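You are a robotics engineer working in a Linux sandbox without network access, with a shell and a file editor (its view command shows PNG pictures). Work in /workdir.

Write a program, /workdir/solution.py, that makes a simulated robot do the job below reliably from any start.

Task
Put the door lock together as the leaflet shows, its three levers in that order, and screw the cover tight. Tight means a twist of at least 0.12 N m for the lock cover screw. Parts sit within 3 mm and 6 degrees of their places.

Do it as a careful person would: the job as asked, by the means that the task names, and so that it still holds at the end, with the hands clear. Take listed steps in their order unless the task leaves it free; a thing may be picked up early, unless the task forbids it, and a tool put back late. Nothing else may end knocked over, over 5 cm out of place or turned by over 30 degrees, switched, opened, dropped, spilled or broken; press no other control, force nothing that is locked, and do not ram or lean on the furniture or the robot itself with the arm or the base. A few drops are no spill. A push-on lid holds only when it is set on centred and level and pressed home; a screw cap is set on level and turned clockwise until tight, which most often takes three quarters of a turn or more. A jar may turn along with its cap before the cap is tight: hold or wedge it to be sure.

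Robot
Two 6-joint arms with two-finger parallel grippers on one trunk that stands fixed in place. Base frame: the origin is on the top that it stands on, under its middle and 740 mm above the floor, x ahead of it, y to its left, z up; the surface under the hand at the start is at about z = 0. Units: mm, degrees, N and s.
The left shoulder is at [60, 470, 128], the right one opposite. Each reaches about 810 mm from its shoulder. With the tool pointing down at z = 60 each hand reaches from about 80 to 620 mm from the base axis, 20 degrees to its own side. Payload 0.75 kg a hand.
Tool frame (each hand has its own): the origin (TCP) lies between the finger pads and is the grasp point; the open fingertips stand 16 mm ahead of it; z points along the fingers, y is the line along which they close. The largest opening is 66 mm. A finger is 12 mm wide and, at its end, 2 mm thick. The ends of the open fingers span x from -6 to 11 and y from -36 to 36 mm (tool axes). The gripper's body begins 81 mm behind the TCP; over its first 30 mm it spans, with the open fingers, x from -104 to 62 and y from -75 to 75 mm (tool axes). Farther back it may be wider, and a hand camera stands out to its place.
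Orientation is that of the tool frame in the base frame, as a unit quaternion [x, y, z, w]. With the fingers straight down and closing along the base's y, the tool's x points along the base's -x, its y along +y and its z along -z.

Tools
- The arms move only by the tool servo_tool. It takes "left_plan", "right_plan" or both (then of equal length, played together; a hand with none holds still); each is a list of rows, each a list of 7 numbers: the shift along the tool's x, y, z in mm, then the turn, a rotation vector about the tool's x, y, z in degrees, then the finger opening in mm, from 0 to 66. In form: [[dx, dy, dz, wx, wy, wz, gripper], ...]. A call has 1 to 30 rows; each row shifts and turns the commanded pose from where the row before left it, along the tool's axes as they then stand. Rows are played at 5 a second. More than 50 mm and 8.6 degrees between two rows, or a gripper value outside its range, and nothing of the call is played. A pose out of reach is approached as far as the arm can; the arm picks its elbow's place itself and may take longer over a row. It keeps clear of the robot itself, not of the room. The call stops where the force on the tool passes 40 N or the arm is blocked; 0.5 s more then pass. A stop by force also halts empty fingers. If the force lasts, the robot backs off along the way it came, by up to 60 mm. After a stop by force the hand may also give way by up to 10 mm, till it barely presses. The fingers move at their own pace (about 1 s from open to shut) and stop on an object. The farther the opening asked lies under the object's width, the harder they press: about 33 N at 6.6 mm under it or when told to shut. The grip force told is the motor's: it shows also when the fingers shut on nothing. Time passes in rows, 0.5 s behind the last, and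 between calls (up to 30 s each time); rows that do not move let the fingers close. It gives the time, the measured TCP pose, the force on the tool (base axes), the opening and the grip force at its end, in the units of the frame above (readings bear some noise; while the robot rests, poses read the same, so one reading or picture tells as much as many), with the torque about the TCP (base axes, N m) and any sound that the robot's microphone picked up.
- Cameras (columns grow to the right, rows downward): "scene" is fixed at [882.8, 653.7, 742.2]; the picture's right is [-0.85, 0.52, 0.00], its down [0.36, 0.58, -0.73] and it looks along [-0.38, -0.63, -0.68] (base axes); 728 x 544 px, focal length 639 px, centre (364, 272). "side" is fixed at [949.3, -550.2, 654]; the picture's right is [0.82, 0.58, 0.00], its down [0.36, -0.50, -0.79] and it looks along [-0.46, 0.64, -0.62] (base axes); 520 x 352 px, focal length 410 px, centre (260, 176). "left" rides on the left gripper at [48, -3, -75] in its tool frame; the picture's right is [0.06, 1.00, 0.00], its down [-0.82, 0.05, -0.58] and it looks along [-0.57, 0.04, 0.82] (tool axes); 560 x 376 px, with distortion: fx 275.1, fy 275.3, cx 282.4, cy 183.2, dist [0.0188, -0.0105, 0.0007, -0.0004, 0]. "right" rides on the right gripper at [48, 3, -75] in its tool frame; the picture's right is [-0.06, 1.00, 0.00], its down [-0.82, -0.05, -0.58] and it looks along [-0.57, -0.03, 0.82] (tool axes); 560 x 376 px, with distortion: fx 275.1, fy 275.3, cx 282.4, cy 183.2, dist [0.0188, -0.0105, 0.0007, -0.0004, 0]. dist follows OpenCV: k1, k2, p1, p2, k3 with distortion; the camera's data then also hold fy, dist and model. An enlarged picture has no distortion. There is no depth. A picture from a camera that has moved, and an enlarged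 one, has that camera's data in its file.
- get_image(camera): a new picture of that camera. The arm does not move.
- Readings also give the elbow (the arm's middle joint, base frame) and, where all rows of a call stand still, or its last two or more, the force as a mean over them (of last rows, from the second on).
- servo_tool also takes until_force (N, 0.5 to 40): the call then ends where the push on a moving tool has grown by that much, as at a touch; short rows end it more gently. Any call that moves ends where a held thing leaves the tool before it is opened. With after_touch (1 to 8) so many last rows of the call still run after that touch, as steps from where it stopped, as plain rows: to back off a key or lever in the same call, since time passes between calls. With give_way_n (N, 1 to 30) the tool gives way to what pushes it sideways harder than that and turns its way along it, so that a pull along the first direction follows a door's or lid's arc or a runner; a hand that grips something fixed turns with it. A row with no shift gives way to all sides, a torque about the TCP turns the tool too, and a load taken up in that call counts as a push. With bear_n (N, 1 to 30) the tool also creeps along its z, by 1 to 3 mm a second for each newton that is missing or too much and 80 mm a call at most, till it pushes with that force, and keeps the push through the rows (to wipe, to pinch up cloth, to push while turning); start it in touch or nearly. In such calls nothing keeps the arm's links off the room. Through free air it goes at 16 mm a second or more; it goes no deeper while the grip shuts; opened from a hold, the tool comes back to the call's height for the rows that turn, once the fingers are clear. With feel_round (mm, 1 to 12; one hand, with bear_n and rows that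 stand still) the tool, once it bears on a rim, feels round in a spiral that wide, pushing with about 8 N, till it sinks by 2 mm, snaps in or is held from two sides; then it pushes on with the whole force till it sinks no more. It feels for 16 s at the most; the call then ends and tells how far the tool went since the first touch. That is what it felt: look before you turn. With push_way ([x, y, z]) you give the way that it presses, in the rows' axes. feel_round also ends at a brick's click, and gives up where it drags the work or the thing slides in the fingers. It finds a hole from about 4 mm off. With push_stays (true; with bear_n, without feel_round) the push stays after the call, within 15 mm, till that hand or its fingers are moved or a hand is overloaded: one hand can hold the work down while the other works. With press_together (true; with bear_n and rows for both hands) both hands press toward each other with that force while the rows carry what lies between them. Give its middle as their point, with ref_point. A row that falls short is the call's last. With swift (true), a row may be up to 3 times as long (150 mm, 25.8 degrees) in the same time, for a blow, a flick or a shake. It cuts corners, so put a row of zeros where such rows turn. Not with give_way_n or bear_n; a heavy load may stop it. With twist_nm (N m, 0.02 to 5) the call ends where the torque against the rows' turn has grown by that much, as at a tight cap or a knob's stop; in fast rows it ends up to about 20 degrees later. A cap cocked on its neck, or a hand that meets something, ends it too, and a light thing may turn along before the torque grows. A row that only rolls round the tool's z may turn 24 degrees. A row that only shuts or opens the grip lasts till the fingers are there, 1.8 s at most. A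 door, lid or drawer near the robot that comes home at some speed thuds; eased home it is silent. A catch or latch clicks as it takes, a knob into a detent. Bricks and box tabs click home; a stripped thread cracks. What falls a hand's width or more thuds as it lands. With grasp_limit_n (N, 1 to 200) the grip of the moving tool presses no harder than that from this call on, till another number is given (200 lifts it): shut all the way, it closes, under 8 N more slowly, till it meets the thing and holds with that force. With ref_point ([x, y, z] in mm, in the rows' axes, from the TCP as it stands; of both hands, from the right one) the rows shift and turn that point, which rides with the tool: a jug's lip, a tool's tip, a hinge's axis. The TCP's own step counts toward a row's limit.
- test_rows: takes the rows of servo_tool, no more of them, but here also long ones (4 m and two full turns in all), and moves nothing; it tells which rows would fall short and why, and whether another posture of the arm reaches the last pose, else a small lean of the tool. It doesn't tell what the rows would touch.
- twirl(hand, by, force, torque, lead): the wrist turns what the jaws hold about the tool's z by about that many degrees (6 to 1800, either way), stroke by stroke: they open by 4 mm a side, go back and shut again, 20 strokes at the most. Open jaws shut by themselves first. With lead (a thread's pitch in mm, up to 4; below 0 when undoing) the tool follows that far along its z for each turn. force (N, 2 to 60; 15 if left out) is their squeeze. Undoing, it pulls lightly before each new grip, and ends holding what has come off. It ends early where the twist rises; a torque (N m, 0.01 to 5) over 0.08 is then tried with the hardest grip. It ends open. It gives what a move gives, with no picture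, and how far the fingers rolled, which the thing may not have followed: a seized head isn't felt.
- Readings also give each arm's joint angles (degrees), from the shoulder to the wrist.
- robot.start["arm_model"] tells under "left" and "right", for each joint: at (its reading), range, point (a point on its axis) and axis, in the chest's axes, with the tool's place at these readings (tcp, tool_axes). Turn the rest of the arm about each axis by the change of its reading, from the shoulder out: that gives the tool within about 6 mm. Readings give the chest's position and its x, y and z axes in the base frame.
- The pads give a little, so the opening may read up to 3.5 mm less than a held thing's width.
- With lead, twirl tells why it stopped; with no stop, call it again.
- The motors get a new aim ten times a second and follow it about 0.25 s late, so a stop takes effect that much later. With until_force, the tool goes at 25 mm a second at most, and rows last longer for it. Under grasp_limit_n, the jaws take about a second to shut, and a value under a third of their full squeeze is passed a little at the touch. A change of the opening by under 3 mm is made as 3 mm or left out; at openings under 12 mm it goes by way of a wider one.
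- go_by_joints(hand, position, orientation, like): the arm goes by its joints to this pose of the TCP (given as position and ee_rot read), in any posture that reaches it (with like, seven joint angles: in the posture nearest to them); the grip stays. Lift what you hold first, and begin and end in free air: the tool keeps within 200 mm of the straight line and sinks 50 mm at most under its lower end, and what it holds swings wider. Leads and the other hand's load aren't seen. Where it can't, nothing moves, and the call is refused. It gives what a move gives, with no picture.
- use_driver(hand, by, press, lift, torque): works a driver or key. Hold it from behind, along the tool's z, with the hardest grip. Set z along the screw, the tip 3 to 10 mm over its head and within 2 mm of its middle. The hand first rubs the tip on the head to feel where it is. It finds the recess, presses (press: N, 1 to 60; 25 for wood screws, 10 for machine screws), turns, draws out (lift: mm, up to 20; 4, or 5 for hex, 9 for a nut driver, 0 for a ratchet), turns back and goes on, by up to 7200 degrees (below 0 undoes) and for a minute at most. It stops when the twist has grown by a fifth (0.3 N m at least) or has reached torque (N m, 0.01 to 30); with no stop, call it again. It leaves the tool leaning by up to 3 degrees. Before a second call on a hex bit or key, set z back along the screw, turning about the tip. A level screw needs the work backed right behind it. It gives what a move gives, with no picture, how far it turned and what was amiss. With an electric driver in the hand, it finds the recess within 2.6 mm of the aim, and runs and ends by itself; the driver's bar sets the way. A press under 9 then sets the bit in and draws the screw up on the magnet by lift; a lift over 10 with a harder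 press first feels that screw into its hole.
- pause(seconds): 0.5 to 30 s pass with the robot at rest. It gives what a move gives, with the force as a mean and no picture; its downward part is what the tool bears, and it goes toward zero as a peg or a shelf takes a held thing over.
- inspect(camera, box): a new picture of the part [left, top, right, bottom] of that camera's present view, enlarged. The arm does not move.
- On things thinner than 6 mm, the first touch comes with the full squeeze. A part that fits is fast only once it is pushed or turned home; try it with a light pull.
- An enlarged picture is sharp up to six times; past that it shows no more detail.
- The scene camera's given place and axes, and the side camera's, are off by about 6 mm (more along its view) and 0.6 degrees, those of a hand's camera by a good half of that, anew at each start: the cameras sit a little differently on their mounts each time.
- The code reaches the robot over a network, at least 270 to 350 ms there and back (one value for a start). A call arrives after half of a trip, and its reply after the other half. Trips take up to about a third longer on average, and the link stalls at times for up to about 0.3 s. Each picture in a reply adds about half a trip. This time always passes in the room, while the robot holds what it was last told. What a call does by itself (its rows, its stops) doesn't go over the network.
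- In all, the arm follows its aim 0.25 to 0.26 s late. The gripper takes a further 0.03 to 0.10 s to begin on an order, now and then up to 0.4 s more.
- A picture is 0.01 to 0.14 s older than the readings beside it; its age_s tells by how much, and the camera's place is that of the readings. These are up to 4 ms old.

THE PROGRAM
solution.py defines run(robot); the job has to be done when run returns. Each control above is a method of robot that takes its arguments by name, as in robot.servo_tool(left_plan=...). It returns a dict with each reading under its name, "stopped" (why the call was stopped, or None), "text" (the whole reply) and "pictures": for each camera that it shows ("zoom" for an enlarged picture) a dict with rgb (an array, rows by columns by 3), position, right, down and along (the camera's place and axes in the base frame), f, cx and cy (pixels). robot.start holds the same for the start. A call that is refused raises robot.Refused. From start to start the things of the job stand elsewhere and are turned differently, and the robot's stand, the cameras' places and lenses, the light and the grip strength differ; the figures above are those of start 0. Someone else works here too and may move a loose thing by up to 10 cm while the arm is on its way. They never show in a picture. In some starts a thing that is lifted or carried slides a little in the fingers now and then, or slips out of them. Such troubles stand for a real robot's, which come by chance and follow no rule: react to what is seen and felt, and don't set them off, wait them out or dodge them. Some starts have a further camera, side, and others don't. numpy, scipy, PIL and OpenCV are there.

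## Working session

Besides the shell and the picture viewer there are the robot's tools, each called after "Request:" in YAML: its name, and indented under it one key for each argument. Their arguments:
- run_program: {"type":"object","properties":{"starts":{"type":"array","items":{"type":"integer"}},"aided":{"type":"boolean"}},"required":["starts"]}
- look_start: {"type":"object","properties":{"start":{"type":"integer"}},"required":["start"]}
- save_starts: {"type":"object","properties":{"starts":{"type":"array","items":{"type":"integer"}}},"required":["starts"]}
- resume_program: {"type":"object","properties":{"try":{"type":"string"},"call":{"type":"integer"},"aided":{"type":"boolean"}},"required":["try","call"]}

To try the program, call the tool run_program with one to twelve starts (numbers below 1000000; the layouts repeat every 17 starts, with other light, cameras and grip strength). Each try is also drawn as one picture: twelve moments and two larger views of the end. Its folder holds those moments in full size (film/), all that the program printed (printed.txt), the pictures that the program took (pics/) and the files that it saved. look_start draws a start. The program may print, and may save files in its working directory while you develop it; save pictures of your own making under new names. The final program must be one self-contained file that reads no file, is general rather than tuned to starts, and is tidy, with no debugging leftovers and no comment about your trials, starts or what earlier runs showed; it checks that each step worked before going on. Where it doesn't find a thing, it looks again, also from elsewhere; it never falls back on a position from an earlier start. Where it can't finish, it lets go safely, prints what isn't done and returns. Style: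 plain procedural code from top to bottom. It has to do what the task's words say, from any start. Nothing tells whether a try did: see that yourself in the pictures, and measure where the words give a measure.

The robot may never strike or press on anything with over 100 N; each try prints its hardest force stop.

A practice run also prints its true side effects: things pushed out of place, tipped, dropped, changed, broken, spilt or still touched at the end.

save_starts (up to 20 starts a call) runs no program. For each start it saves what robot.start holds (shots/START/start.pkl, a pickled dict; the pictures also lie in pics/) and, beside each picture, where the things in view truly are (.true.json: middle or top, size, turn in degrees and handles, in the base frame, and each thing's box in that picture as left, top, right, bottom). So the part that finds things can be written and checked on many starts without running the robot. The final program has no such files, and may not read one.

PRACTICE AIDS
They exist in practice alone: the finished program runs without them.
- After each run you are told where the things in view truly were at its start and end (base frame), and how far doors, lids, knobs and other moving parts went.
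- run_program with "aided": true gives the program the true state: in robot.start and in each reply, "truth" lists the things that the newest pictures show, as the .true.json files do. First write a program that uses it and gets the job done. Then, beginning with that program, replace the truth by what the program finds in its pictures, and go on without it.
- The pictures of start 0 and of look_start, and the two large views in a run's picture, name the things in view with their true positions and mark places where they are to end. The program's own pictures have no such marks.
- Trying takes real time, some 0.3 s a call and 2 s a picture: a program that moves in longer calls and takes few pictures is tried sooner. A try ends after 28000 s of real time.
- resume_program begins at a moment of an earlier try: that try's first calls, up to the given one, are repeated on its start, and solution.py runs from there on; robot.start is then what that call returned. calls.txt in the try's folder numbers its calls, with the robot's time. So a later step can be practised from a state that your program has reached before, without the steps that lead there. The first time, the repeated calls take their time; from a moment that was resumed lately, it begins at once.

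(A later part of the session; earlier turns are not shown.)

```bash
cd /workdir; cat src/10_geometry.py src/50_belief.py src/60_arm.py src/70_look.py
```

```text
import contextlib
import functools
import itertools

import cv2
import numpy as np
from numpy.linalg import inv, norm
from scipy import ndimage
from scipy.spatial import ConvexHull, distance
from scipy.spatial.transform import Rotation

# ---------------------------------------------------------------- frames (mm, degrees)


def frame(R=None, p=(0, 0, 0)):
    T = np.eye(4)
    T[:3, 3] = p
    if R is not None:
        T[:3, :3] = R
    return T


def turn(vector):
    return frame(cv2.Rodrigues(np.radians(np.asarray(vector, float)))[0])


def turn_of(T):
    return Rotation.from_matrix(T[:3, :3]).as_rotvec(degrees=True)


def shift(x, y, z):
    return frame(None, (x, y, z))


def rx(a):
    return turn((a, 0, 0))


def ry(a):
    return turn((0, a, 0))


def rz(a):
    return turn((0, 0, a))


def apply(T, points):
    return np.asarray(points, float) @ T[:3, :3].T + T[:3, 3]


def unit(v):
    v = np.asarray(v, float)
    return v / np.maximum(norm(v, axis=-1, keepdims=True), 1e-12)


def wrap(a):
    return (a + 180) % 360 - 180


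def heading(v):
    return np.degrees(np.arctan2(v[1], v[0]))


def angle(a, b):
    return np.degrees(np.arccos(np.clip(unit(a) @ unit(b), -1, 1)))


def nudged(T, step):
    """T shifted by step[:3] and turned about its own origin by step[3:], both in the outer axes."""
    return frame(turn(step[3:])[:3, :3] @ T[:3, :3], T[:3, 3] + step[:3])


def gap(A, B):
    """The step that nudges A into B."""
    return np.r_[B[:3, 3] - A[:3, 3], turn_of(B[:3, :3] @ A[:3, :3].T)]


def near(A, B, mm, degrees):
    step = gap(A, B)
    return norm(step[:3]) <= mm and norm(step[3:]) <= degrees


def swing(a, b):
    """The least turn that takes direction a into direction b."""
    axis = np.cross(unit(a), unit(b))
    if norm(axis) < 1e-9:
        axis = np.cross(unit(a), (0.6, 0.8, 0.01))
    return turn(unit(axis) * angle(a, b))


DOWN = ry(180)
UP = np.array([0.0, 0.0, 1.0])

# ---------------------------------------------------------------- the arms' geometry

HANDS = ("left", "right")
TIP = shift(3.5, 0, 16)
LIMITS = np.array([[-170, -100, 5, -170, -100, -172], [170, 66, 174, 170, 122, 172]])
UPPER, FORE, WRIST = (60, 0, 300), 300, 199.7

now = {}          # the robot, its last reading and the covariance of all that is believed
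state = {}        # believed poses of things and cameras, and the arms' joint errors
slots = {}        # where each entry of state sits in the covariance
carrier = {}      # the hand or thing that a thing rides on; its pose is then in that frame
shoulder, joints, opening = {}, {}, {}
command, bias, doubt = {}, {}, {}    # per joint: its present aim, the middle of its dead band and that middle's variance


class Trouble(Exception):
    """A step did not go as it should."""


def links(hand, q):
    """Frames of the elbow, the wrist and the point between the fingertips."""
    elbow = shoulder[hand] @ rz(q[0]) @ ry(q[1]) @ shift(*UPPER) @ ry(q[2])
    wrist = elbow @ shift(0, 0, FORE) @ rz(q[3]) @ ry(q[4])
    return elbow, wrist, wrist @ shift(0, 0, WRIST) @ rz(q[5]) @ TIP


def solve(hand, T):
    """The joint angles, elbow up, that put the fingertips at T, or at each pose of a stack; nan beyond reach."""
    T = inv(shoulder[hand]) @ T @ inv(TIP)
    x, y, z = np.moveaxis(T[..., :3, 3] - WRIST * T[..., :3, 2], -1, 0)
    upper, span, crook = norm(UPPER), np.sqrt(x * x + y * y + z * z), np.arctan2(UPPER[0], UPPER[2])
    span = np.where((span > 60) & (span < upper + FORE), span, np.nan)
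    pitch = np.arctan2(np.hypot(x, y), z) - np.arccos((upper ** 2 + span ** 2 - FORE ** 2) / (2 * upper * span))
    bend, yaw = np.arccos((span ** 2 - upper ** 2 - FORE ** 2) / (2 * upper * FORE)), np.arctan2(y, x)
    c, s, u, v = np.cos(pitch + bend), np.sin(pitch + bend), np.cos(yaw), np.sin(yaw)
    M = np.moveaxis(np.array([[c * u, c * v, -s], [-v, u, 0 * u], [s * u, s * v, c]]), (0, 1), (-2, -1)) @ T[..., :3, :3]
    return np.degrees(np.stack([yaw, pitch - crook, bend + crook, np.arctan2(M[..., 1, 2], M[..., 0, 2]),
                                np.arccos(M[..., 2, 2].clip(-1, 1)), np.arctan2(M[..., 2, 1], -M[..., 2, 0])], -1))


def wrist_of(T):
    return (T @ inv(TIP) @ shift(0, 0, -WRIST))[..., :3, 3]


def sag(q):
    """How far each joint's command lies from where gravity lets it rest."""
    upper, fore = np.sin(np.radians(q[1] + 11)), np.sin(np.radians(q[1] + q[2]))
    tool = np.sin(np.radians(q[1] + q[2] + q[4] * np.cos(np.radians(q[3]))))
    return np.array([0, -1.45 * upper - 0.45 * fore - 0.4 * tool, -0.55 * fore - 0.4 * tool, 0, -0.4 * tool, 0])


def joint_errors(hand, q, s=state):
    steady, flex, passing = s[hand].reshape(3, 6)
    return steady + flex * sag(q) + passing


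def tip(hand, s=state):
    return links(hand, joints[hand] + joint_errors(hand, joints[hand], s))[2]


def readings_for(hand, T):
    """What the joints have to read for the fingertips to be truly at T, or nearly so at the end of their reach."""
    inward = unit(shoulder[hand][:3, 3] - apply(T, (0, 0, -WRIST)))
    for mm in range(0, 30, 3):
        q = solve(hand, shift(*inward * mm) @ T)
        if q[2] > 20:
            return q - joint_errors(hand, q - joint_errors(hand, q))
    raise Trouble("the %s hand cannot reach that far" % hand)


def place(name, s=state):
    """The pose of a hand, camera or thing in the base frame."""
    if name is None:
        return np.eye(4)
    return tip(name, s) if name in HANDS else place(carrier.get(name), s) @ s[name]


def chain(name):
    return [] if name is None else [name] + chain(carrier.get(name))


def believe(name, value, spread, on=None):
    """Start afresh on one entry; spread is a list of standard deviations or a covariance."""
    spread = np.asarray(spread, float)
    if name not in slots:
        slots[name] = len(now["cov"]) + np.arange(len(spread))
        now["cov"] = np.pad(now["cov"], (0, len(spread)))
    now["cov"][slots[name]] = now["cov"][:, slots[name]] = 0
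    state[name], carrier[name] = value, on
    loosen(name, spread)


def loosen(name, spread):
    spread = np.asarray(spread, float)
    now["cov"][np.ix_(slots[name], slots[name])] += spread if spread.ndim == 2 else np.diag(spread ** 2)


def forget(name):
    state.pop(name, None)
    carrier.pop(name, None)
    now["home"].discard(name)


def stepped(value, step):
    return nudged(value, step) if value.ndim == 2 else value + step


def slopes(function, names, s=state):
    """How the pose function(s) moves with every believed number."""
    H, base = np.zeros((6, len(now["cov"]))), function(s)
    for name in set(names):
        for column, step in zip(slots[name], 0.01 * np.eye(len(slots[name]))):
            H[:, column] = gap(base, function({**s, name: stepped(s[name], step)})) * 100
    return H


def spread_of(name, within=None):
    """The covariance of a pose relative to another frame, in the base axes."""
    outer = place(within)
    H = slopes(lambda s: outer @ inv(place(within, s)) @ place(name, s), chain(name) + chain(within))
    return H @ now["cov"] @ H.T


def hand_over(name, to):
    """Let a thing ride on another frame from now on."""
    def relative(s):
        return inv(place(to, s)) @ place(name, s)
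    H = slopes(relative, chain(name) + chain(to))
    rows = H @ now["cov"]
    now["cov"][slots[name]], now["cov"][:, slots[name]] = rows, rows.T
    now["cov"][np.ix_(slots[name], slots[name])] = rows @ H.T
    state[name], carrier[name] = relative(state), to


def learn(function, names, measured, info):
    """Take in that the pose function(state) was measured, with this information matrix."""
    cov, start = now["cov"], dict(state)
    change = np.zeros(len(cov))
    for _ in range(3):
        H = slopes(function, names)
        gain = cov @ H.T @ np.linalg.solve(np.eye(6) + info @ H @ cov @ H.T, info)
        last, change = change, gain @ (gap(function(state), measured) + H @ change)
        state.update({name: stepped(value, change[slots[name]]) for name, value in start.items()})
        if np.abs(change - last).max() < 1:
            break
    cov = cov - gain @ H @ cov
    now["cov"] = (cov + cov.T) / 2
# ---------------------------------------------------------------- moving the arms

FRICTION = np.array([0.17, 0.75, 0.5, 0.16, 0.22, 0.32])
SCATTER = np.array([0.07, 0.15, 0.25, 0.17, 0.17, 0.25])
PASSING = np.array([0.1, 0.12, 0.12, 0.2, 0.2, 0.2])
MOUNTS = {"left": (47.9, -2.78, -75.1, -28.03, -26.46, 83.61), "right": (47.95, 2.76, -75.2, -26.84, -28.51, 90.22)}


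def read_tip(reading, hand):
    return frame(Rotation.from_quat(reading[hand + "_ee_rot"]).as_matrix(), reading[hand + "_position"]) @ TIP


def take_reading(reading):
    now["reading"] = reading
    for hand in HANDS:
        q = solve(hand, read_tip(reading, hand))
        if np.isnan(q).any():
            q = np.delete(reading[hand + "_joint angles"], 2) * ((-1, 1, 1, -1, 1, -1) if hand == "left" else 1)
        kept = np.exp(-max(norm(q - joints.get(hand, q)) - 0.2, 0) / 60)
        passing = slots[hand][12:]
        now["cov"][passing] *= kept
        now["cov"][:, passing] *= kept
        now["cov"][passing, passing] += (1 - kept ** 2) * PASSING ** 2
        state[hand] = state[hand] * np.repeat([1, 1, kept], 6)
        joints[hand] = q
    return reading


def wake(robot):
    for table in (now, state, slots, carrier, joints):
        table.clear()
    now.update(robot=robot, cov=np.zeros((0, 0)), cast={}, lenses={}, witnesses=set(),
               missed={}, mistaken={}, fumbles={}, hemmed=set(), home=set(), tight=set())
    chest = frame(Rotation.from_matrix(np.transpose(robot.start["chest axes"])).as_matrix(), robot.start["chest position"])
    for hand, side in zip(HANDS, (1, -1)):
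        shoulder[hand] = shift(*chest[:3, 3].round()) @ rz(round(heading(chest[:3, 0]))) @ shift(60, 470 * side, 0)
        opening[hand], bias[hand] = 66, np.zeros(6)
        believe(hand, np.zeros(18), np.r_[1, 1, 1, 3, 3, 3, np.full(6, 0.6), PASSING])
    take_reading(robot.start)
    for hand in HANDS:
        lose_track(hand)
    for camera, picture in robot.start["pictures"].items():
        view = view_of(picture)
        pose, tone = view["pose"], view["tone"].reshape(-1, 3)
        now["lenses"][camera] = {key: view[key] for key in ("f", "centre", "size")}
        now["cast"][camera] = np.median(tone[(np.abs(tone[:, 2] - 0.03) < 0.13) & (tone[:, 0] > 4.6)], axis=0) * (0, 1, 1)
        if camera in HANDS:
            mount = inv(TIP) @ nudged(np.eye(4), np.array(MOUNTS[camera]))
            believe(camera + " camera", mount, (4, 3, 5, 0.35, 0.35, 0.35), on=camera)
        else:
            sight = np.r_[12 * pose[:3, 2], 0, 0, 0]
            believe(camera + " camera", pose, np.outer(sight, sight) + inv(stiffness(6, 0.6)))


def row(A, B, width):
    step = inv(A @ inv(TIP)) @ B @ inv(TIP)
    return np.r_[step[:3, 3], turn_of(step), width].round(6).tolist()


def between(A, B, mm, degrees):
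    """Poses in even steps from A, which is left out, to B."""
    step = gap(A, B)
    n = int(max(1, np.ceil(norm(step[:3]) / mm), np.ceil(norm(step[3:]) / degrees)))
    return [nudged(A, step * k / n) for k in range(1, n + 1)]


def lose_track(hand):
    """After a call that chose its own way, the joints are taken to rest in the middle of their dead bands."""
    command[hand], doubt[hand] = joints[hand] + sag(joints[hand]) + bias[hand], np.ones(6)


def send(hand, aims, rest=1, degrees=8.3):
    """Play the rows that take the joints' aims through these values."""
    poses = [links(hand, command[hand])[2]]
    for aim in aims:
        poses += between(poses[-1], links(hand, aim)[2], 44, degrees)
    rows = [row(A, B, opening[hand]) for A, B in zip(poses, poses[1:] + poses[-1:] * rest)]
    for first in range(0, len(rows), 30):
        reading = take_reading(now["robot"].servo_tool(**{hand + "_plan": rows[first:first + 30]}))
        if reading["stopped"]:
            lose_track(hand)
            raise Trouble("the %s arm was stopped: %s" % (hand, reading["stopped"]))
    command[hand] = aims[-1] if len(aims) else command[hand]
    return reading


def lead_of(hand):
    """How far each joint's aim lies ahead of the joint, gravity apart."""
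    return command[hand] - joints[hand] - sag(joints[hand]) - bias[hand]


def play(hand, path, width=None, rest=1, free=True):
    """Lead the joint readings along the path, making up for sag and for the friction of joints that turn round."""
    opening[hand] = opening[hand] if width is None else width
    start = anchor = joints[hand]
    lead, aims = lead_of(hand).clip(-FRICTION, FRICTION), []
    for q in path:
        going = np.abs(q - anchor) > 0.03
        lead = np.where(going, np.sign(q - anchor) * FRICTION, lead)
        anchor = np.where(going, q, anchor)
        aims.append(q + sag(q) + bias[hand] + lead)
    reading = send(hand, aims, rest)
    if free and aims:
        doubt[hand] = doubt[hand] + (0.3 * SCATTER) ** 2 + (0.01 * norm(anchor - start)) ** 2
        gain = np.where(anchor != start, doubt[hand] / (doubt[hand] + SCATTER ** 2), 0)
        bias[hand], doubt[hand] = bias[hand] + gain * (lead_of(hand) - lead), doubt[hand] * (1 - gain)
    return reading


def glide(hand, T, mm=25, **options):
    """Go straight to T, this many mm a row."""
    return play(hand, [readings_for(hand, pose) for pose in between(tip(hand), T, mm, max(mm / 4, 3))], **options)


def joint_path(hand, start, end):
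    for n in itertools.count(max(1, int(np.abs(end - start).max() / 8))):
        path = np.linspace(start, end, n + 1)
        poses = [links(hand, q)[2] for q in path]
        if all(near(A, B, 34, 7.6) for A, B in zip(poses, poses[1:])):
            return list(path[1:])


def settle(hand, T, across, height, degrees=1.0, tries=8, free=True):
    """The joints stick and slip: go for T again until the fingertips are there within these bounds, or bear on something."""
    unloaded = bias[hand]
    for left in range(tries, -1, -1):
        off = gap(tip(hand), T)
        ease = 1 if left > tries / 2 else 1.5
        if norm(off[:2]) < across * ease and abs(off[2]) < height * ease and norm(off[3:]) < degrees * ease:
            return True
        if left < tries and off[2] < -1.5 and now["reading"][hand + "_contact_force"][2] > 13:
            bias[hand] = unloaded
            break
        if left:
            glide(hand, T, 10, free=free)
    return False


def relax(hand):
    """Stop pressing: aim each joint at where it is."""
    send(hand, [joints[hand] + sag(joints[hand]) + bias[hand]])


def set_fingers(hand, width, rest=2):
    return play(hand, [], width, rest)[hand + "_gripper_width"]
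# ---------------------------------------------------------------- looking


def width_of(hand):
    return round(max(now["reading"][hand + "_gripper_width"], 0) * 2) / 2


def lens(camera):
    """The camera's whole view, as believed, without a picture."""
    return dict(now["lenses"][camera], pose=place(camera + " camera"))


def zoom(camera, points, margin=0.0):
    """An enlarged picture that holds these points and margin mm around them."""
    full, points = lens(camera), np.reshape(points, (-1, 3))
    pixels = project(full, points).clip(0, full["size"])
    border = margin * scale_at(full, points.mean(0))
    half = np.clip(((np.ptp(pixels, axis=0) + 2 * border) / full["size"]).max(), 1 / 6, 1) * full["size"] / 2
    middle = np.clip((pixels.min(0) + pixels.max(0)) / 2, half, full["size"] - half)
    corners = [int(v) for v in np.r_[middle - half, middle + half].round()]
    view = view_of(now["robot"].inspect(camera=camera, box=corners)["pictures"]["zoom"])
    view["camera"] = camera
    view["tone"] -= now["cast"][camera]
    return refresh(view)


def refresh(view):
    """Bring the view's pose, and the hands that may cover it, up to what is now believed."""
    view["pose"] = place(view["camera"] + " camera")
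    view["blinds"] = [(silhouette(width_of(hand), hand == view["camera"]), inv(view["pose"]) @ tip(hand)) for hand in HANDS]
    return view


def corners_of(name, T=None):
    return apply(place(name) if T is None else T, MODELS[name]["corners"])


def radius_of(name):
    return norm(MODELS[name]["corners"], axis=1).max()


def things():
    return [name for name in MODELS if name in state]


def closed():
    return "cover" in now["home"]


def whole(name):
    """What has moved when this thing is not where it was."""
    return "case" if name == "cover" and closed() else name


def over(name, point):
    """Whether a point is over the plate of a board, the case or the cover."""
    return name in state and bool((np.abs(apply(inv(place(name)), point)[:2]) < MODELS[name]["boxes"][0][1][:2]).all())


def lift_of(name):
    """How far a thing's lowest corner is above the bench, a board or the closed case."""
    point, plates = apply(place(name), MIDDLES[name]), FURNITURE[:3] + ["cover"] * closed()
    tops = [place(plate)[2, 3] + MODELS[plate]["boxes"][0][1][2] for plate in plates if over(plate, point)]
    return corners_of(name)[:, 2].min() - max(tops, default=0)


def neighbours(name, T=None):
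    """The other things close enough to hide some of this one, were it at T with all that rides on it."""
    T = place(name) if T is None else T
    poses = {other: T @ state[other] if carrier[other] == name else place(other)
             for other in things() if other not in (name, "leaflet") and not (closed() and other in PARTS[:7])}
    return [(dict(MODELS[other], margin=0.5) if carrier[other] in HANDS else MODELS[other], pose)
            for other, pose in poses.items() if norm(pose[:2, 3] - T[:2, 3]) < radius_of(name) + radius_of(other) + 30]


def lay_flat(name):
    """A lever's tilt is hard to see, but one that is borne under its middle lies flat."""
    T = place(name)
    column = apply(T, MIDDLES[name]) * (1, 1, 0) + np.outer(np.arange(0, 48, 0.5), UP)
    filled = [depth_in(MODELS[board]["solids"], apply(inv(place(board)), column)) > -0.25 for board in FURNITURE[1:3] if board in state]
    middle = column[np.flatnonzero(np.any(filled, axis=0)).max(initial=0)] + MIDDLES[name]
    flat = shift(*middle) @ swing(T[:3, 2], UP * np.sign(T[2, 2])) @ frame(T[:3, :3]) @ shift(*-MIDDLES[name])
    if near(T, flat, 7, 16) and height_of(name, shift(0, 0, 1) @ flat) > -2:
        learn(lambda s: s[name], [name], flat, np.diag([0, 0, 1, 0.5, 0.5, 0]))


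def accept(name, view, T, info):
    """Enter the pose at which a view shows a thing; one that is far from the belief has been moved."""
    camera, eye = view["camera"] + " camera", view["pose"]
    depth = np.r_[T[:3, 3] - eye[:3, 3], 0, 0, 0] * (0.004 + 0.25 / SIZES[name])
    flaws = (np.outer(depth, depth) + inv(stiffness(0.06, max(0.15, 10 / SIZES[name])))) * (400 if name == "leaflet" else 1)
    info, step = np.linalg.solve(np.eye(6) + info @ flaws, info), gap(place(name), T)
    surprise = step @ np.linalg.solve(np.eye(6) + info @ spread_of(name, camera), info @ step)
    if surprise > 30:
        loosen(whole(name), adrift(whole(name), norm(step[:3]) + 0.3, norm(step[3:]) + 0.3))
    learn(lambda s: eye @ inv(place(camera, s)) @ place(name, s), chain(name) + chain(camera), T, info)
    # A small thing's distance is hard to see, but a loose one rests on what is under it.
    if SIZES[name] < 20 and view["camera"] in HANDS and carrier[name] is None and abs(lift_of(name)) < 3:
        learn(lambda s: s[name], [name], shift(0, 0, -lift_of(name)) @ state[name], np.diag([0, 0, 3, 0, 0, 0]))
    if name in LEVERS and view["camera"] in HANDS and carrier[name] is None and not over("case", T[:3, 3]):
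        lay_flat(name)
    refresh(view)
    return surprise


def match(name, view, T, cov, others, guesses):
    """The best fit of a thing whose pose is known to this covariance: support, edge length, pose and information."""
    model, radius = MODELS[name], radius_of(name)
    prior = inv(4 * cov + inv(stiffness(0.5, 0.5)))
    sight = unit(T[:3, 3] - view["pose"][:3, 3])
    across, turning = np.trace(cov[:3, :3]) - sight @ cov[:3, :3] @ sight, np.sqrt(np.trace(cov[3:, 3:]))
    doubt = 2.5 * np.hypot(np.sqrt(max(across, 0)), np.radians(turning) * radius / 2)
    grain = float(np.clip(radius / 50, 0.35, 1.5))
    starts = [(T, float(np.clip(doubt / 2, grain / 2, 2 * grain)))]
    starts += [(pose, grain) for pose in guesses]
    if doubt > 3 * grain:
        starts.append((T, grain / 2))
        middle, stride = apply(T, model["points"].mean(0)), np.degrees(2.5 * grain / radius)
        count = int(min(2.5 * np.sqrt(cov[5, 5]), 24) / stride + 0.5)
        reach = min(doubt, 45)
        poses = [nudged(T, np.r_[0, 0, 0, 0, 0, k * stride]) for k in range(-count, count + 1)]
        flat = flatten(view, middle, 1.3 * radius + reach, grain)
        starts += [(pose, 2 * grain) for _, pose in sweep(flat, name, poses, reach, keep=3)]
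    fits = [fit_thing(name, pose, view, prior, spread, others, T) for pose, spread in starts]
    return max(fits, key=lambda item: item[0] + 0.02 * (item is fits[0]))


def observe(name, view, least=0.5, astray=np.zeros(6)):
    """Bring a thing's pose up to date from a view, allowing for it to be astray. Tells whether the view shows it."""
    name = "cover" if name == "case" and closed() and view["camera"] in HANDS else name
    cov = spread_of(name, view["camera"] + " camera") + np.diag(np.square(astray))
    in_seat = name in PLAY and carrier[name] == "case" and view["camera"] in HANDS and seat_error(name)[0] < 9
    guesses = [place("case") @ nearest_seat(name) @ way for way in PLAY[name]] if in_seat else []
    share, length, T, info = match(name, view, place(name), cov, neighbours(name), guesses)
    if share < least or length < max(min(120, 4 * SIZES[name]), min(20, 1.5 * SIZES[name]) * scale_at(view, T[:3, 3])):
        return False
    accept(name, view, T, info)
    return True


def look_at(camera, name, least=0.5, astray=np.zeros(6)):
    """Observe a thing in a new picture; gives the view if it shows the thing."""
    margin = 4 + 2.5 * np.sqrt(np.trace(spread_of(name, camera + " camera")[:3, :3]) + astray[0] ** 2)
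    view = zoom(camera, corners_of(name), min(margin, 50))
    return view if observe(name, view, least, astray) else None


def adrift(name, mm, degrees):
    """How far a thing may be astray; furniture stays level."""
    return np.repeat([mm, degrees], 3) * ((1, 1, 0, 0, 0, 1) if name in FURNITURE else 1)


def calibrate_fingers(hand):
    """Find where the hand's camera sits relative to its fingertips."""
    camera = hand + " camera"
    for width in (66, 30):
        set_fingers(hand, width, 5)
        model = fingers(width_of(hand))
        view = zoom(hand, apply(tip(hand), [(0, y, -8) for y in (-width / 2, width / 2)]), 19)
        view.update(pose=state[camera], blinds=[])
        grid = itertools.product(range(-10, 11, 4), range(-10, 11, 4), range(-12, 13, 6)) if width == 66 else [(0, 0, 0)]
        fits = [fit(model, shift(*start), view, stiffness(6, 0.5), 2 if width == 66 else 0.7, anchor=np.eye(4))
                for start in grid]
        T, info = max(fits, key=lambda item: support(model, item[0], view, slack=2)[0])
        if support(model, T, view)[0] > 0.4:
            learn(lambda s: view["pose"] @ inv(s[camera]), [camera], T, info)
    set_fingers(hand, 66)
```

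```bash
cd /workdir; cat src/75_paths.py src/78_locate.py src/84_seat.py src/82_pick.py
```

```text
# ---------------------------------------------------------------- keeping clear


def load_of(hand):
    return next((name for name in things() if carrier[name] == hand), None)


def surroundings(*left_out):
    """The placed models of everything that does not ride on a hand."""
    return [(MODELS[name], place(name), radius_of(name)) for name in things()
            if name not in left_out and carrier[name] not in HANDS]


def other_hand(hand):
    return HANDS[hand == "left"]


def partner(hand):
    """The other hand as an obstacle."""
    return [(gripper(66), tip(other_hand(hand)), 220)]


def room(model, T, scene, far=30.0):
    """The gap between a placed model and the bench or anything in the scene."""
    corners = apply(T, model["corners"])
    low, high = corners.min(0), corners.max(0)
    far = min(far, low[2])
    for other, pose, radius in scene:
        if (pose[:3, 3] + radius + max(far, 0) > low).all() and (pose[:3, 3] - radius - max(far, 0) < high).all():
            far = apart(model, T, other, pose, far)
    return far


def arm_room(hand, wrists):
    """The gap between the arm's links and the leaflet, the one thing tall enough to meet them, by the place of the wrist."""
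    if "leaflet" not in state:
        return np.full(wrists.shape[:-1], 100.0)
    start, upper = shoulder[hand][:3, 3], norm(UPPER)
    way, span = unit(wrists - start), norm(wrists - start, axis=-1, keepdims=True).clip(60, 590)
    along = (upper ** 2 + span ** 2 - FORE ** 2) / (2 * span)
    elbows = start + along * way + np.sqrt(upper ** 2 - along ** 2) * unit(UP - way * way[..., 2:])
    points = np.concatenate([np.linspace(start, elbows, 12)[4:], np.linspace(elbows, start + span * way, 8)[1:]])
    local = apply(inv(place("leaflet") @ shift(0, -96, 0) @ rx(60.6)), points)
    return norm((np.abs(local) * (1, 0, 0) + local * (0, 1, 1) - (210, 304, 0)).clip(0), axis=-1).min(0) - 40


def brushing(hand, wrists):
    """The cost of an arm that comes close to the leaflet."""
    return ((12 - arm_room(hand, wrists)).clip(0) / 10) ** 2


def strain(hand, T):
    """0 for a pose that the arm holds with ease, rising to 1 at the limits of its reach and joints."""
    q = solve(hand, T) - state[hand][:6]
    margin = np.minimum(q - LIMITS[0], LIMITS[1] - q).min(-1)
    return np.nan_to_num(np.max([0 * margin, (58 - q[..., 2]) / 32, 1 - margin / 12, (32 - q[..., 4]) / 18], axis=0), nan=9)


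def raised(q, degrees):
    return q + np.array([0, -1, 0.2, 0, 0.8, 0]) * degrees


def ways_to(hand, T):
    """The knots of ever higher ways to T, in joint readings."""
    start, goal = joints[hand], readings_for(hand, T)
    yield [start, goal]
    for lift in (4, 8, 14, 22, 32):
        yield [start, raised(start, lift), raised(goal, lift), goal]
    with contextlib.suppress(Trouble):
        up, down = (readings_for(hand, shift(0, 0, 70) @ pose) for pose in (tip(hand), T))
        for lift in (0, 14, 32):
            yield [start, up, raised(up, lift), raised(down, lift), down, goal]


def travel(hand, T, width=None):
    """Go to T by the joints, as high above the things as it takes."""
    scene, load = surroundings() + partner(hand), load_of(hand)
    model = gripper(round(max(width or opening[hand], width_of(hand))))

    def free(q):
        pose = links(hand, q + joint_errors(hand, q))[2]
        least = room(model, pose, scene)
        return np.r_[room(MODELS[load], pose @ state[load], scene, least) if load else least, arm_room(hand, wrist_of(pose)) / 2]

    needed, choices = np.min([free(joints[hand]) - 1, free(readings_for(hand, T)) - 1, (20, 6)], axis=0), []
    for knots in ways_to(hand, T):
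        path = [q for a, b in zip(knots, knots[1:]) for q in joint_path(hand, a, b)]
        choices.append(((needed - np.min([free(q) for q in path], axis=0)).clip(0).sum(), path))
        if choices[-1][0] == 0:
            break
    play(hand, min(choices, key=lambda item: item[0])[1], width)


def park(hand):
    now["witnesses"].discard(hand)
    T = shift(330, 560 * np.sign(shoulder[hand][1, 3]), 200) @ DOWN
    if not near(tip(hand), T, 30, 15):
        travel(hand, T)


def make_way_for(hand):
    park(other_hand(hand))


def nearer_hand(point):
    return min(HANDS, key=lambda hand: norm(point[:2] - shoulder[hand][:2, 3]))


def facing_pose(hand, point, lean, roll, veer=0.0):
    """The hand at the point, leaning outward from its shoulder and rolled about its own axis."""
    return shift(*point) @ rz(heading(point - shoulder[hand][:3, 3]) + veer) @ ry(-lean) @ rz(roll) @ DOWN


def lookout(hand, point, distance, lean=0):
    """A free pose from which the hand's camera sees the point between the open fingers, from about that far and that lean."""
    mount, poses, costs = state[hand + " camera"], [], []
    for farther, leant, (roll, veer) in itertools.product((0, 30, 70, 120), range(0, 50, 8),
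                                                          ((0, 0), (-40, 0), (40, 0), (180, 0), (0, -25), (0, 25))):
        sight = apply(shift(*mount[:3, 3]) @ ry(-20), (0, 0, distance + farther))
        poses.append(facing_pose(hand, point, leant, roll, veer) @ shift(*-sight))
        costs.append(abs(leant - lean) / 30 + farther / 40 + (abs(roll) + abs(veer)) / 60)
    poses, scene, marks = np.array(poses), surroundings(), point + np.vstack([dots((-8, 8), (-8, 8), 0), (0, 0, 15)])
    hard, eyes = strain(hand, poses), np.repeat((poses @ mount)[:, :3, 3], len(marks), axis=0)
    screens = [(silhouette(20, False), tip(other_hand(hand)))]
    screens += [(model, T) for model, T, radius in scene if radius > 70 and depth_in(model["solids"], apply(inv(T), point)) < 0]
    covered = [hidden(model, apply(inv(T), np.tile(marks, (len(poses), 1))), apply(inv(T), eyes), 2) for model, T in screens]
    costs = costs + hard + brushing(hand, wrist_of(poses)) + 3 * np.any(covered, axis=0).reshape(len(poses), -1).mean(1)
    for k in np.argsort(costs):
        if hard[k] < 0.8 and room(gripper(66), poses[k], scene) >= 24 and room(gripper(66), poses[k], partner(hand), 60) >= 60:
            return poses[k]
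    raise Trouble("the %s hand finds no place to look from" % hand)


def call_witness(hand, point):
    """Have the other hand's camera watch from the side what this hand does at the point."""
    other = other_hand(hand)
    try:
        T = lookout(other, point, 320, 40)
    except Trouble:
        return park(other)
    if not near(tip(other), T, 25, 10):
        travel(other, T, 66)
    now["witnesses"].add(other)
# ---------------------------------------------------------------- looking until a thing is found


def look_over(point, distance=230, lean=0, hand=None):
    """Bring a hand's camera, the nearer one's if none is named, over a point."""
    hand = hand or nearer_hand(point)
    make_way_for(hand)
    travel(hand, lookout(hand, point, distance, lean), None if load_of(hand) else 66)
    return hand


def look_at_furniture(camera, point, reach):
    """See anew the boards and the case, which slide easily, where they come within reach of a point."""
    for name in FURNITURE[:3]:
        if name in state and depth_in(MODELS[name]["solids"][:1], apply(inv(place(name)), (*point[:2], 5))) > -reach:
            any(look_at(camera, name, LIKELY[name], adrift(name, *astray)) for astray in ((4, 2), (25, 8)))


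def find_in_seat(name, camera, point):
    """Whether a thing that was lost near its seat is in it, or lies askew in it."""
    base = BASES.get(name)
    if base not in state or norm((place(base) @ SEATS[name])[:2, 3] - point[:2]) > 40:
        return False
    for sunk in (0, 2.4, 4.8) if name in SCREWS else (0,):
        believe(name, shift(0, 0, -sunk) @ SEATS[name], (1, 1, 1, 3, 3, 3), on=base)
        view = look_at(camera, name, 0.45 if name == "driver" else 0.6)
        if view and (name not in LEVERS or painted(name, place(name), view) > 0.62) and (judge(name) or name in PLAY):
            return True
    forget(name)
    return False


def find_from_close_by(name, point, reach, lean=0):
    try:
        hand = look_over(np.r_[point[:2], 15], 330 if name in FURNITURE else 230, lean)
    except Trouble:
        return False
    if name not in FURNITURE:
        look_at_furniture(hand, point, 60)
    return find_in_seat(name, hand, point) or find_with(name, hand, point, reach)


def comb(name, zones):
    return any(find_from_close_by(name, zone + (x, y, 0), 110) for zone in zones for x in (-70, 80) for y in (-85, 85))


def locate(name):
    """Find a thing that is unknown or was missed: around its last place, then all over the bench, from afar and from close by."""
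    if name in state and name not in now["missed"]:
        return
    last, zones = now["missed"].pop(name, None), zones_for(name)
    if name not in FURNITURE:
        forget(name)
    if last is not None:
        if any(find_from_close_by(name, last, 125, lean) for lean in (0, 40)):
            return
        now["mistaken"].setdefault(name, []).append(last)
    for hand in HANDS:
        park(hand)
    if not find_from_afar(name, zones if last is None else [last] + zones) and not comb(name, zones):
        now["missed"][name], now["mistaken"][name] = zones[0] if last is None else last, []
        raise Trouble("the %s is nowhere to be seen" % name)


def examine(hand, name):
    """See a thing from close by and, unless it is in its seat, whether it rather lies another way up or round."""
    view = insist(hand, name, 0.45, adrift(name, 5, 4))
    if judge(name):
        return
    T, middle, firm = place(name), shift(*MIDDLES[name]), np.diag(1.0 / first_spread(name, True) ** 2)
    twins = [T @ middle @ flip(180) @ inv(middle) for flip in (rx, ry, rz)]
    twins = [shift(0, 0, corners_of(name)[:, 2].min() - corners_of(name, twin)[:, 2].min()) @ twin for twin in twins]
    score, rivals = rated(name, view, T, 0.3, firm)[0], [rated(name, view, twin, 1.5, firm) for twin in twins]
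    if score < 0.72:
        rivals += [search(name, view, apply(T, MIDDLES[name]), attitudes) for attitudes in ATTITUDES[name]]
    best = max(rivals, key=lambda item: item[0])
    if best[0] > max(score + 0.03, 0.55):
        enter(name, view, *best[1:])


def survey():
    """Calibrate the hands' cameras and learn where everything lies; what stays hidden is sought again when its turn comes."""
    for hand in HANDS:
        park(hand)
        calibrate_fingers(hand)
    for name in FURNITURE:
        if name not in state:
            find_from_afar(name, zones_for(name))
    locate("tool board")
    believe("driver", SEATS["driver"], (1, 1, 1, 3, 3, 3), on="tool board")
    now["home"].add("driver")
    loose = ["cover", *LEVERS[::-1], "dead bolt", "latch", "follower", "spring", *SCREWS]
    for name in loose:
        if name not in state:
            find_from_afar(name, zones_for(name)[:2])
    for name in ("tool board", "case", "parts board"):
        locate(name)
        look_at(look_over(place(name)[:3, 3] + 20 * UP), name, 0.36)
    for name in loose:
        if name in SCREWS and name in state and not look_at(look_over(place(name)[:3, 3]), name, 0.55, adrift(name, 3, 10)):
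            forget(name)
        if name not in state:
            comb(name, zones_for(name)[:2])
    return True
# ---------------------------------------------------------------- bringing a thing to its seat

# The height above its seat at which a thing first meets its base, and how far off its seat it may be left.
ENTRIES = {"latch": 15, "follower": 4.6, "spring": 12.3, "dead bolt": 22, **dict(zip(LEVERS, (19, 16, 13))), "cover": 6.2,
           **dict.fromkeys(SCREWS, 5.2), "driver": 36}
SLACK = {**dict.fromkeys(PARTS, (2.4, 5)), "latch": (2, 5), "follower": (2.4, 3.2), "spring": (2.8, 6), "cover": (2, 1.6),
         **dict.fromkeys(SCREWS, (2.5, 12)), "driver": (8, 14)}
LANDED = 2.6    # a thing that stops less than this above its goal has arrived


def seat_plan(hand, name, options):
    """The cost, pose and drop of the best of these ways to seat a thing as it lies in the fingers."""
    grip = inv(state[name])
    costs, choices = effort(hand, place(BASES[name]) @ options @ grip), []
    for i in np.argsort(costs)[:4]:
        cost, drop = drop_for(name, options[i], grip, width_of(hand) + 1)
        choices.append((costs[i] + cost, options[i], drop))
    return min(choices, key=lambda item: item[0])


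def look_at_seat(hand, name):
    """See the held thing and the base under it in the same light."""
    base = BASES[name]
    seat = corners_of(name, place(base) @ SEATS[name])
    check_load(hand, name)
    loosen(base, adrift(base, 0.2, 0.1))
    if name == "cover":
        seen = look_from_afar(name, base)
    else:
        view = zoom(hand, np.vstack([seat, corners_of("case")[8:16]]), 10) if base == "case" else zoom(hand, seat, 40)
        seen = observe(base, view, 0.42, adrift(base, 1, 1))
    if not seen:
        miss(base, "is not where it was")
    if name in SCREWS:
        look_from_afar(name, "cover")
        view = zoom(hand, np.vstack([seat, corners_of(name)]), 5)
        observe(name, view, 0.45)
        observe("cover", view, 0.55, adrift(base, 1, 0))


def look_from_afar(name, base):
    """See a thing together with its base by each camera that stands off. Tells whether any shows the base."""
    seen = False
    for camera in fixed_cameras() + list(now["witnesses"]):
        view = zoom(camera, np.vstack([corners_of(name), corners_of(base)]), 8)
        seen |= observe(base, view, 0.48, adrift(whole(base), 1, 0.5))
        observe(name, view, 0.55 if name in SCREWS else 0.48)
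    return seen


def sink(hand, goal, beyond):
    """Lower the hand to goal and this far beyond in short steps, bearing lightly and steering where it catches."""
    push, caught, left = np.zeros(2), 0, gap(goal, tip(hand))[2]
    while left > 0.7 - beyond and caught < (2 if left < LANDED else 5):
        play(hand, [readings_for(hand, shift(*push, max(left - 3.5 - min(caught, 1), -0.3 - beyond)) @ goal)], free=False)
        off = gap(goal, tip(hand))
        push, caught = (push / 2, 0) if left - off[2] > 0.8 else ((push - 0.7 * off[:2]).clip(-4, 4), caught + 1)
        left = off[2]


def offsets_for(name):
    """How far along the case from its seat a part goes in, and is left.

    The latch goes in with its tail clear of the guides and is then drawn out; the spring goes midway between that tail and its stop."""
    if name == "spring" and "latch" in state:
        return (np.clip((inv(place("case")) @ place("latch") - SEATS["latch"])[0, 3], -1, 3) / 2,) * 2
    return (1.3, -1.0) if name == "latch" else (0.0, 0.0)


def insert(hand, name, seating, drop):
    """Lower the held thing into its seat and let it go. Where it catches, look again and try a little aside."""
    def goal(height, aside=0j):
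        return place(BASES[name]) @ shift(aside.real, aside.imag, height) @ seating @ inv(state[name])
    travel(hand, goal(ENTRIES[name] + 16))
    if name in SCREWS + ["cover"]:
        call_witness(hand, place(name)[:3, 3] - 20 * UP)
    look_at_seat(hand, name)
    entering, staying = offsets_for(name)
    for aside in entering + np.r_[0, 0, 1.6 * np.exp(2.5j * np.arange(5))]:
        glide(hand, goal(ENTRIES[name] + 5), 6, free=False)
        look_at_seat(hand, name)
        settle(hand, goal(ENTRIES[name] + 2.5, aside), 0.7, 1.5, 0.6, 10)
        sink(hand, goal(drop, aside), 0 if name in LEVERS else 1.5)
        look_at_seat(hand, name)
        if gap(goal(drop), tip(hand))[2] < LANDED:
            break
    else:
        raise Trouble("the %s does not go down into its seat" % name)
    if name in ("latch", "spring", "dead bolt"):
        settle(hand, goal(drop + gap(goal(drop), tip(hand))[2] + 0.2, staying), 0.7, 1.5, 2, 6, free=False)
    let_go(hand, width_of(hand) + 5, BASES[name])


def nearest_seat(name):
    """Of the poses in which a thing is in its seat, the one most like the pose that it has."""
    T = inv(place(BASES[name])) @ place(name)
    return max((SEATS[name] @ alike for alike in ALIKE.get(name, [np.eye(4)])), key=lambda seat: (seat * T)[:3, :3].sum())


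def seat_error(name):
    """How far a thing is from its seat, in mm and degrees; a screw or the driver may be lower."""
    step = gap(nearest_seat(name), inv(place(BASES[name])) @ place(name))
    if name in SCREWS + ["driver"]:
        return norm(step[:3].clip((-np.inf, -np.inf, 0))), angle(place(name)[:3, 2], UP)
    return norm(step[:3]), norm(step[4:] if name == "spring" else step[3:])


def judge(name):
    """Note whether a thing that has just been seen is in its seat; the cover is then one with the case."""
    now["home"].discard(name)
    if all(np.less(seat_error(name), SLACK[name])):
        now["home"].add(name)
        hand_over(name, BASES[name])
        if name == "cover":
            believe(name, SEATS[name], (0.2, 0.2, 0.1, 0.05, 0.05, 0.2), on="case")
    return name in now["home"]


def seated(name):
    return name in now["home"] and name not in now["missed"]


def review(hand, name):
    """Look, with open fingers, at how a thing has come to rest on its base."""
    set_fingers(hand, 66, 4)
    if name == "cover":
        look_from_afar(name, "case")
        look_over(place(name)[:3, 3], 280, 25, hand)
    look_at(hand, BASES[name], 0.42, adrift(BASES[name], 1, 1))
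    insist(hand, name, 0.42, adrift(name, 2, 5))
    if name in SCREWS or not judge(name):
        look_from_afar(name, BASES[name])
        judge(name)
# ---------------------------------------------------------------- picking up and putting down


def backed(T, mm):
    """T moved up by mm, square to the line along which the fingers close."""
    return shift(*unit(UP - T[2, 1] * T[:3, 1]) * mm) @ T


def grip_room(name, at, pose, width, scene):
    """The cost of the fingers' want of room in taking this grip on a thing that lies at a pose, and the opening to come with."""
    T, choices = at @ pose, []
    free = room(gripper(round(width)), T, scene, 2.5) if fits_between(name, pose, width) else 0
    for spare, cost in ((15, 0), (9, 0.4), (5, 1.2)) if free > 0.1 else ():
        model, beside = gripper(round(width + spare)), 4
        for mm in (4, 9, 18, 30, 45):
            beside = room(model, backed(T, mm), scene + [(MODELS[name], at, radius_of(name))], beside)
        under = room(model, T, scene, free)
        choices.append((tightness(under) / 2 + tightness(beside, 4) + cost, round(width + spare)))
        if beside == 4 and under >= free - 0.2:
            break
    return min(choices, default=(np.inf, 66))


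def best_grip(hand, name, grips, later, at=None):
    """The best of these grips on a thing, as it lies or were it at a pose, with its cost; later is what each costs afterwards."""
    (poses, widths, extra), at = grips, place(name) if at is None else at
    costs, scene, best = extra + later + effort(hand, at @ poses), surroundings(name), dict(cost=np.inf)
    for k in np.argsort(costs):
        if costs[k] >= best["cost"]:
            break
        cost, width = grip_room(name, at, poses[k], widths[k], scene)
        if costs[k] + cost < best["cost"]:
            best = dict(cost=costs[k] + cost, pose=poses[k], width=widths[k], least=widths[k] - 4.5, opening=width)
    return best


def seat_costs(hand, name):
    """What it costs to bring a part to its seat, for each grip."""
    k, tips, costs = seatable(name)
    out = np.full(len(GRIPS[name][0]), np.inf)
    np.minimum.at(out, k, costs + effort(hand, place(BASES[name]) @ tips))
    return out


def miss(name, why):
    now["missed"][name] = place(name)[:3, 3]
    raise Trouble("the %s %s" % (name, why))


def insist(camera, name, least, astray=np.zeros(6)):
    return look_at(camera, name, least, astray) or miss(whole(name), "is not where it was")


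def reach_for(hand, name, grip):
    """Bring the open fingers to a grip, looking at the thing on the way down."""
    def pose():
        return place(name) @ grip["pose"]
    planned, model, scene = pose(), gripper(grip["opening"]), surroundings(name)
    wide = max([grip["opening"]] + [width for width in (36, 50, 66) if room(gripper(width), backed(planned, 45), scene) >= 12])
    if wide < 66:
        set_fingers(hand, wide)
    travel(hand, backed(planned, 45), wide)
    insist(hand, name, 0.42 if name in ("case", "cover") else 0.5, adrift(name, 3, 4))
    if not near(planned, pose(), 30, 12) or room(model, backed(pose(), 4), surroundings(name), 1) < 0:
        raise Trouble("the %s lies otherwise than it seemed" % name)
    glide(hand, backed(pose(), 16), 15, width=grip["opening"])
    settle(hand, backed(pose(), 14), 2.5, 4, 2)
    insist(hand, name, 0.42, adrift(name, 1.5, 2))
    glide(hand, backed(pose(), 3), 6)
    under = apply(pose(), model["corners"])[:, 2].min() - corners_of(name)[:, 2].min() + lift_of(name)
    if name in LEVERS + SCREWS and abs(lift_of(name)) < 3 and under < 2.5:
        # A thin thing is taken with the fingertips resting on what it lies on.
        settle(hand, shift(0, 0, 2.5 - under) @ pose(), 1, 1, 1.2, 12)
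        glide(hand, shift(0, 0, -1.5 - under) @ pose(), 2, free=False)
    else:
        settle(hand, pose(), 1.2, 0.7, 1.2, 12)


def grasp(hand, name, grip):
    """Shut the fingers on the thing."""
    if not grip["least"] < set_fingers(hand, 0, 3) < grip["width"] + 2.5:
        loosen(whole(name), adrift(whole(name), 3, 8))
        raise Trouble("the fingers did not get hold of the %s" % name)


def pick(hand, name, grip):
    reach_for(hand, name, grip)
    now["home"].discard(name)
    grasp(hand, name, grip)
    axis = place(name)[:3, 2]
    way = 55 * axis if name == "driver" and axis[2] > 0.9 else 35 * UP
    hand_over(name, hand)
    loosen(name, (0.8, 1.2, 0.8, 2, 2, 3))
    glide(hand, shift(*way) @ tip(hand), 8, free=False)
    check_load(hand, name)
    now["fumbles"][name] = 0
    now["hemmed"].discard(name)


def check_load(hand, name):
    """See how the thing now lies in the fingers."""
    loosen(name, (0.3, 0.1, 0.3, 0.3, 1, 0.3))
    if width_of(hand) < 0.5 or not any(look_at(hand, name, 0.38, adrift(name, *astray)) for astray in ((2, 4), (6, 14))):
        raise Trouble("the %s is not in the fingers as it should be" % name)


def let_go(hand, width, onto=None):
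    """Open the fingers without a jerk and draw them up."""
    relax(hand)
    load = load_of(hand)
    if load:
        hand_over(load, onto)
        loosen(load, (0.8, 0.8, 1.5, 2, 2, 2))
    set_fingers(hand, min(width, 66), 3)
    start = tip(hand)
    play(hand, [readings_for(hand, backed(start, mm)) for mm in (4, 8, 13, 20, 30, 42)], free=False)
```

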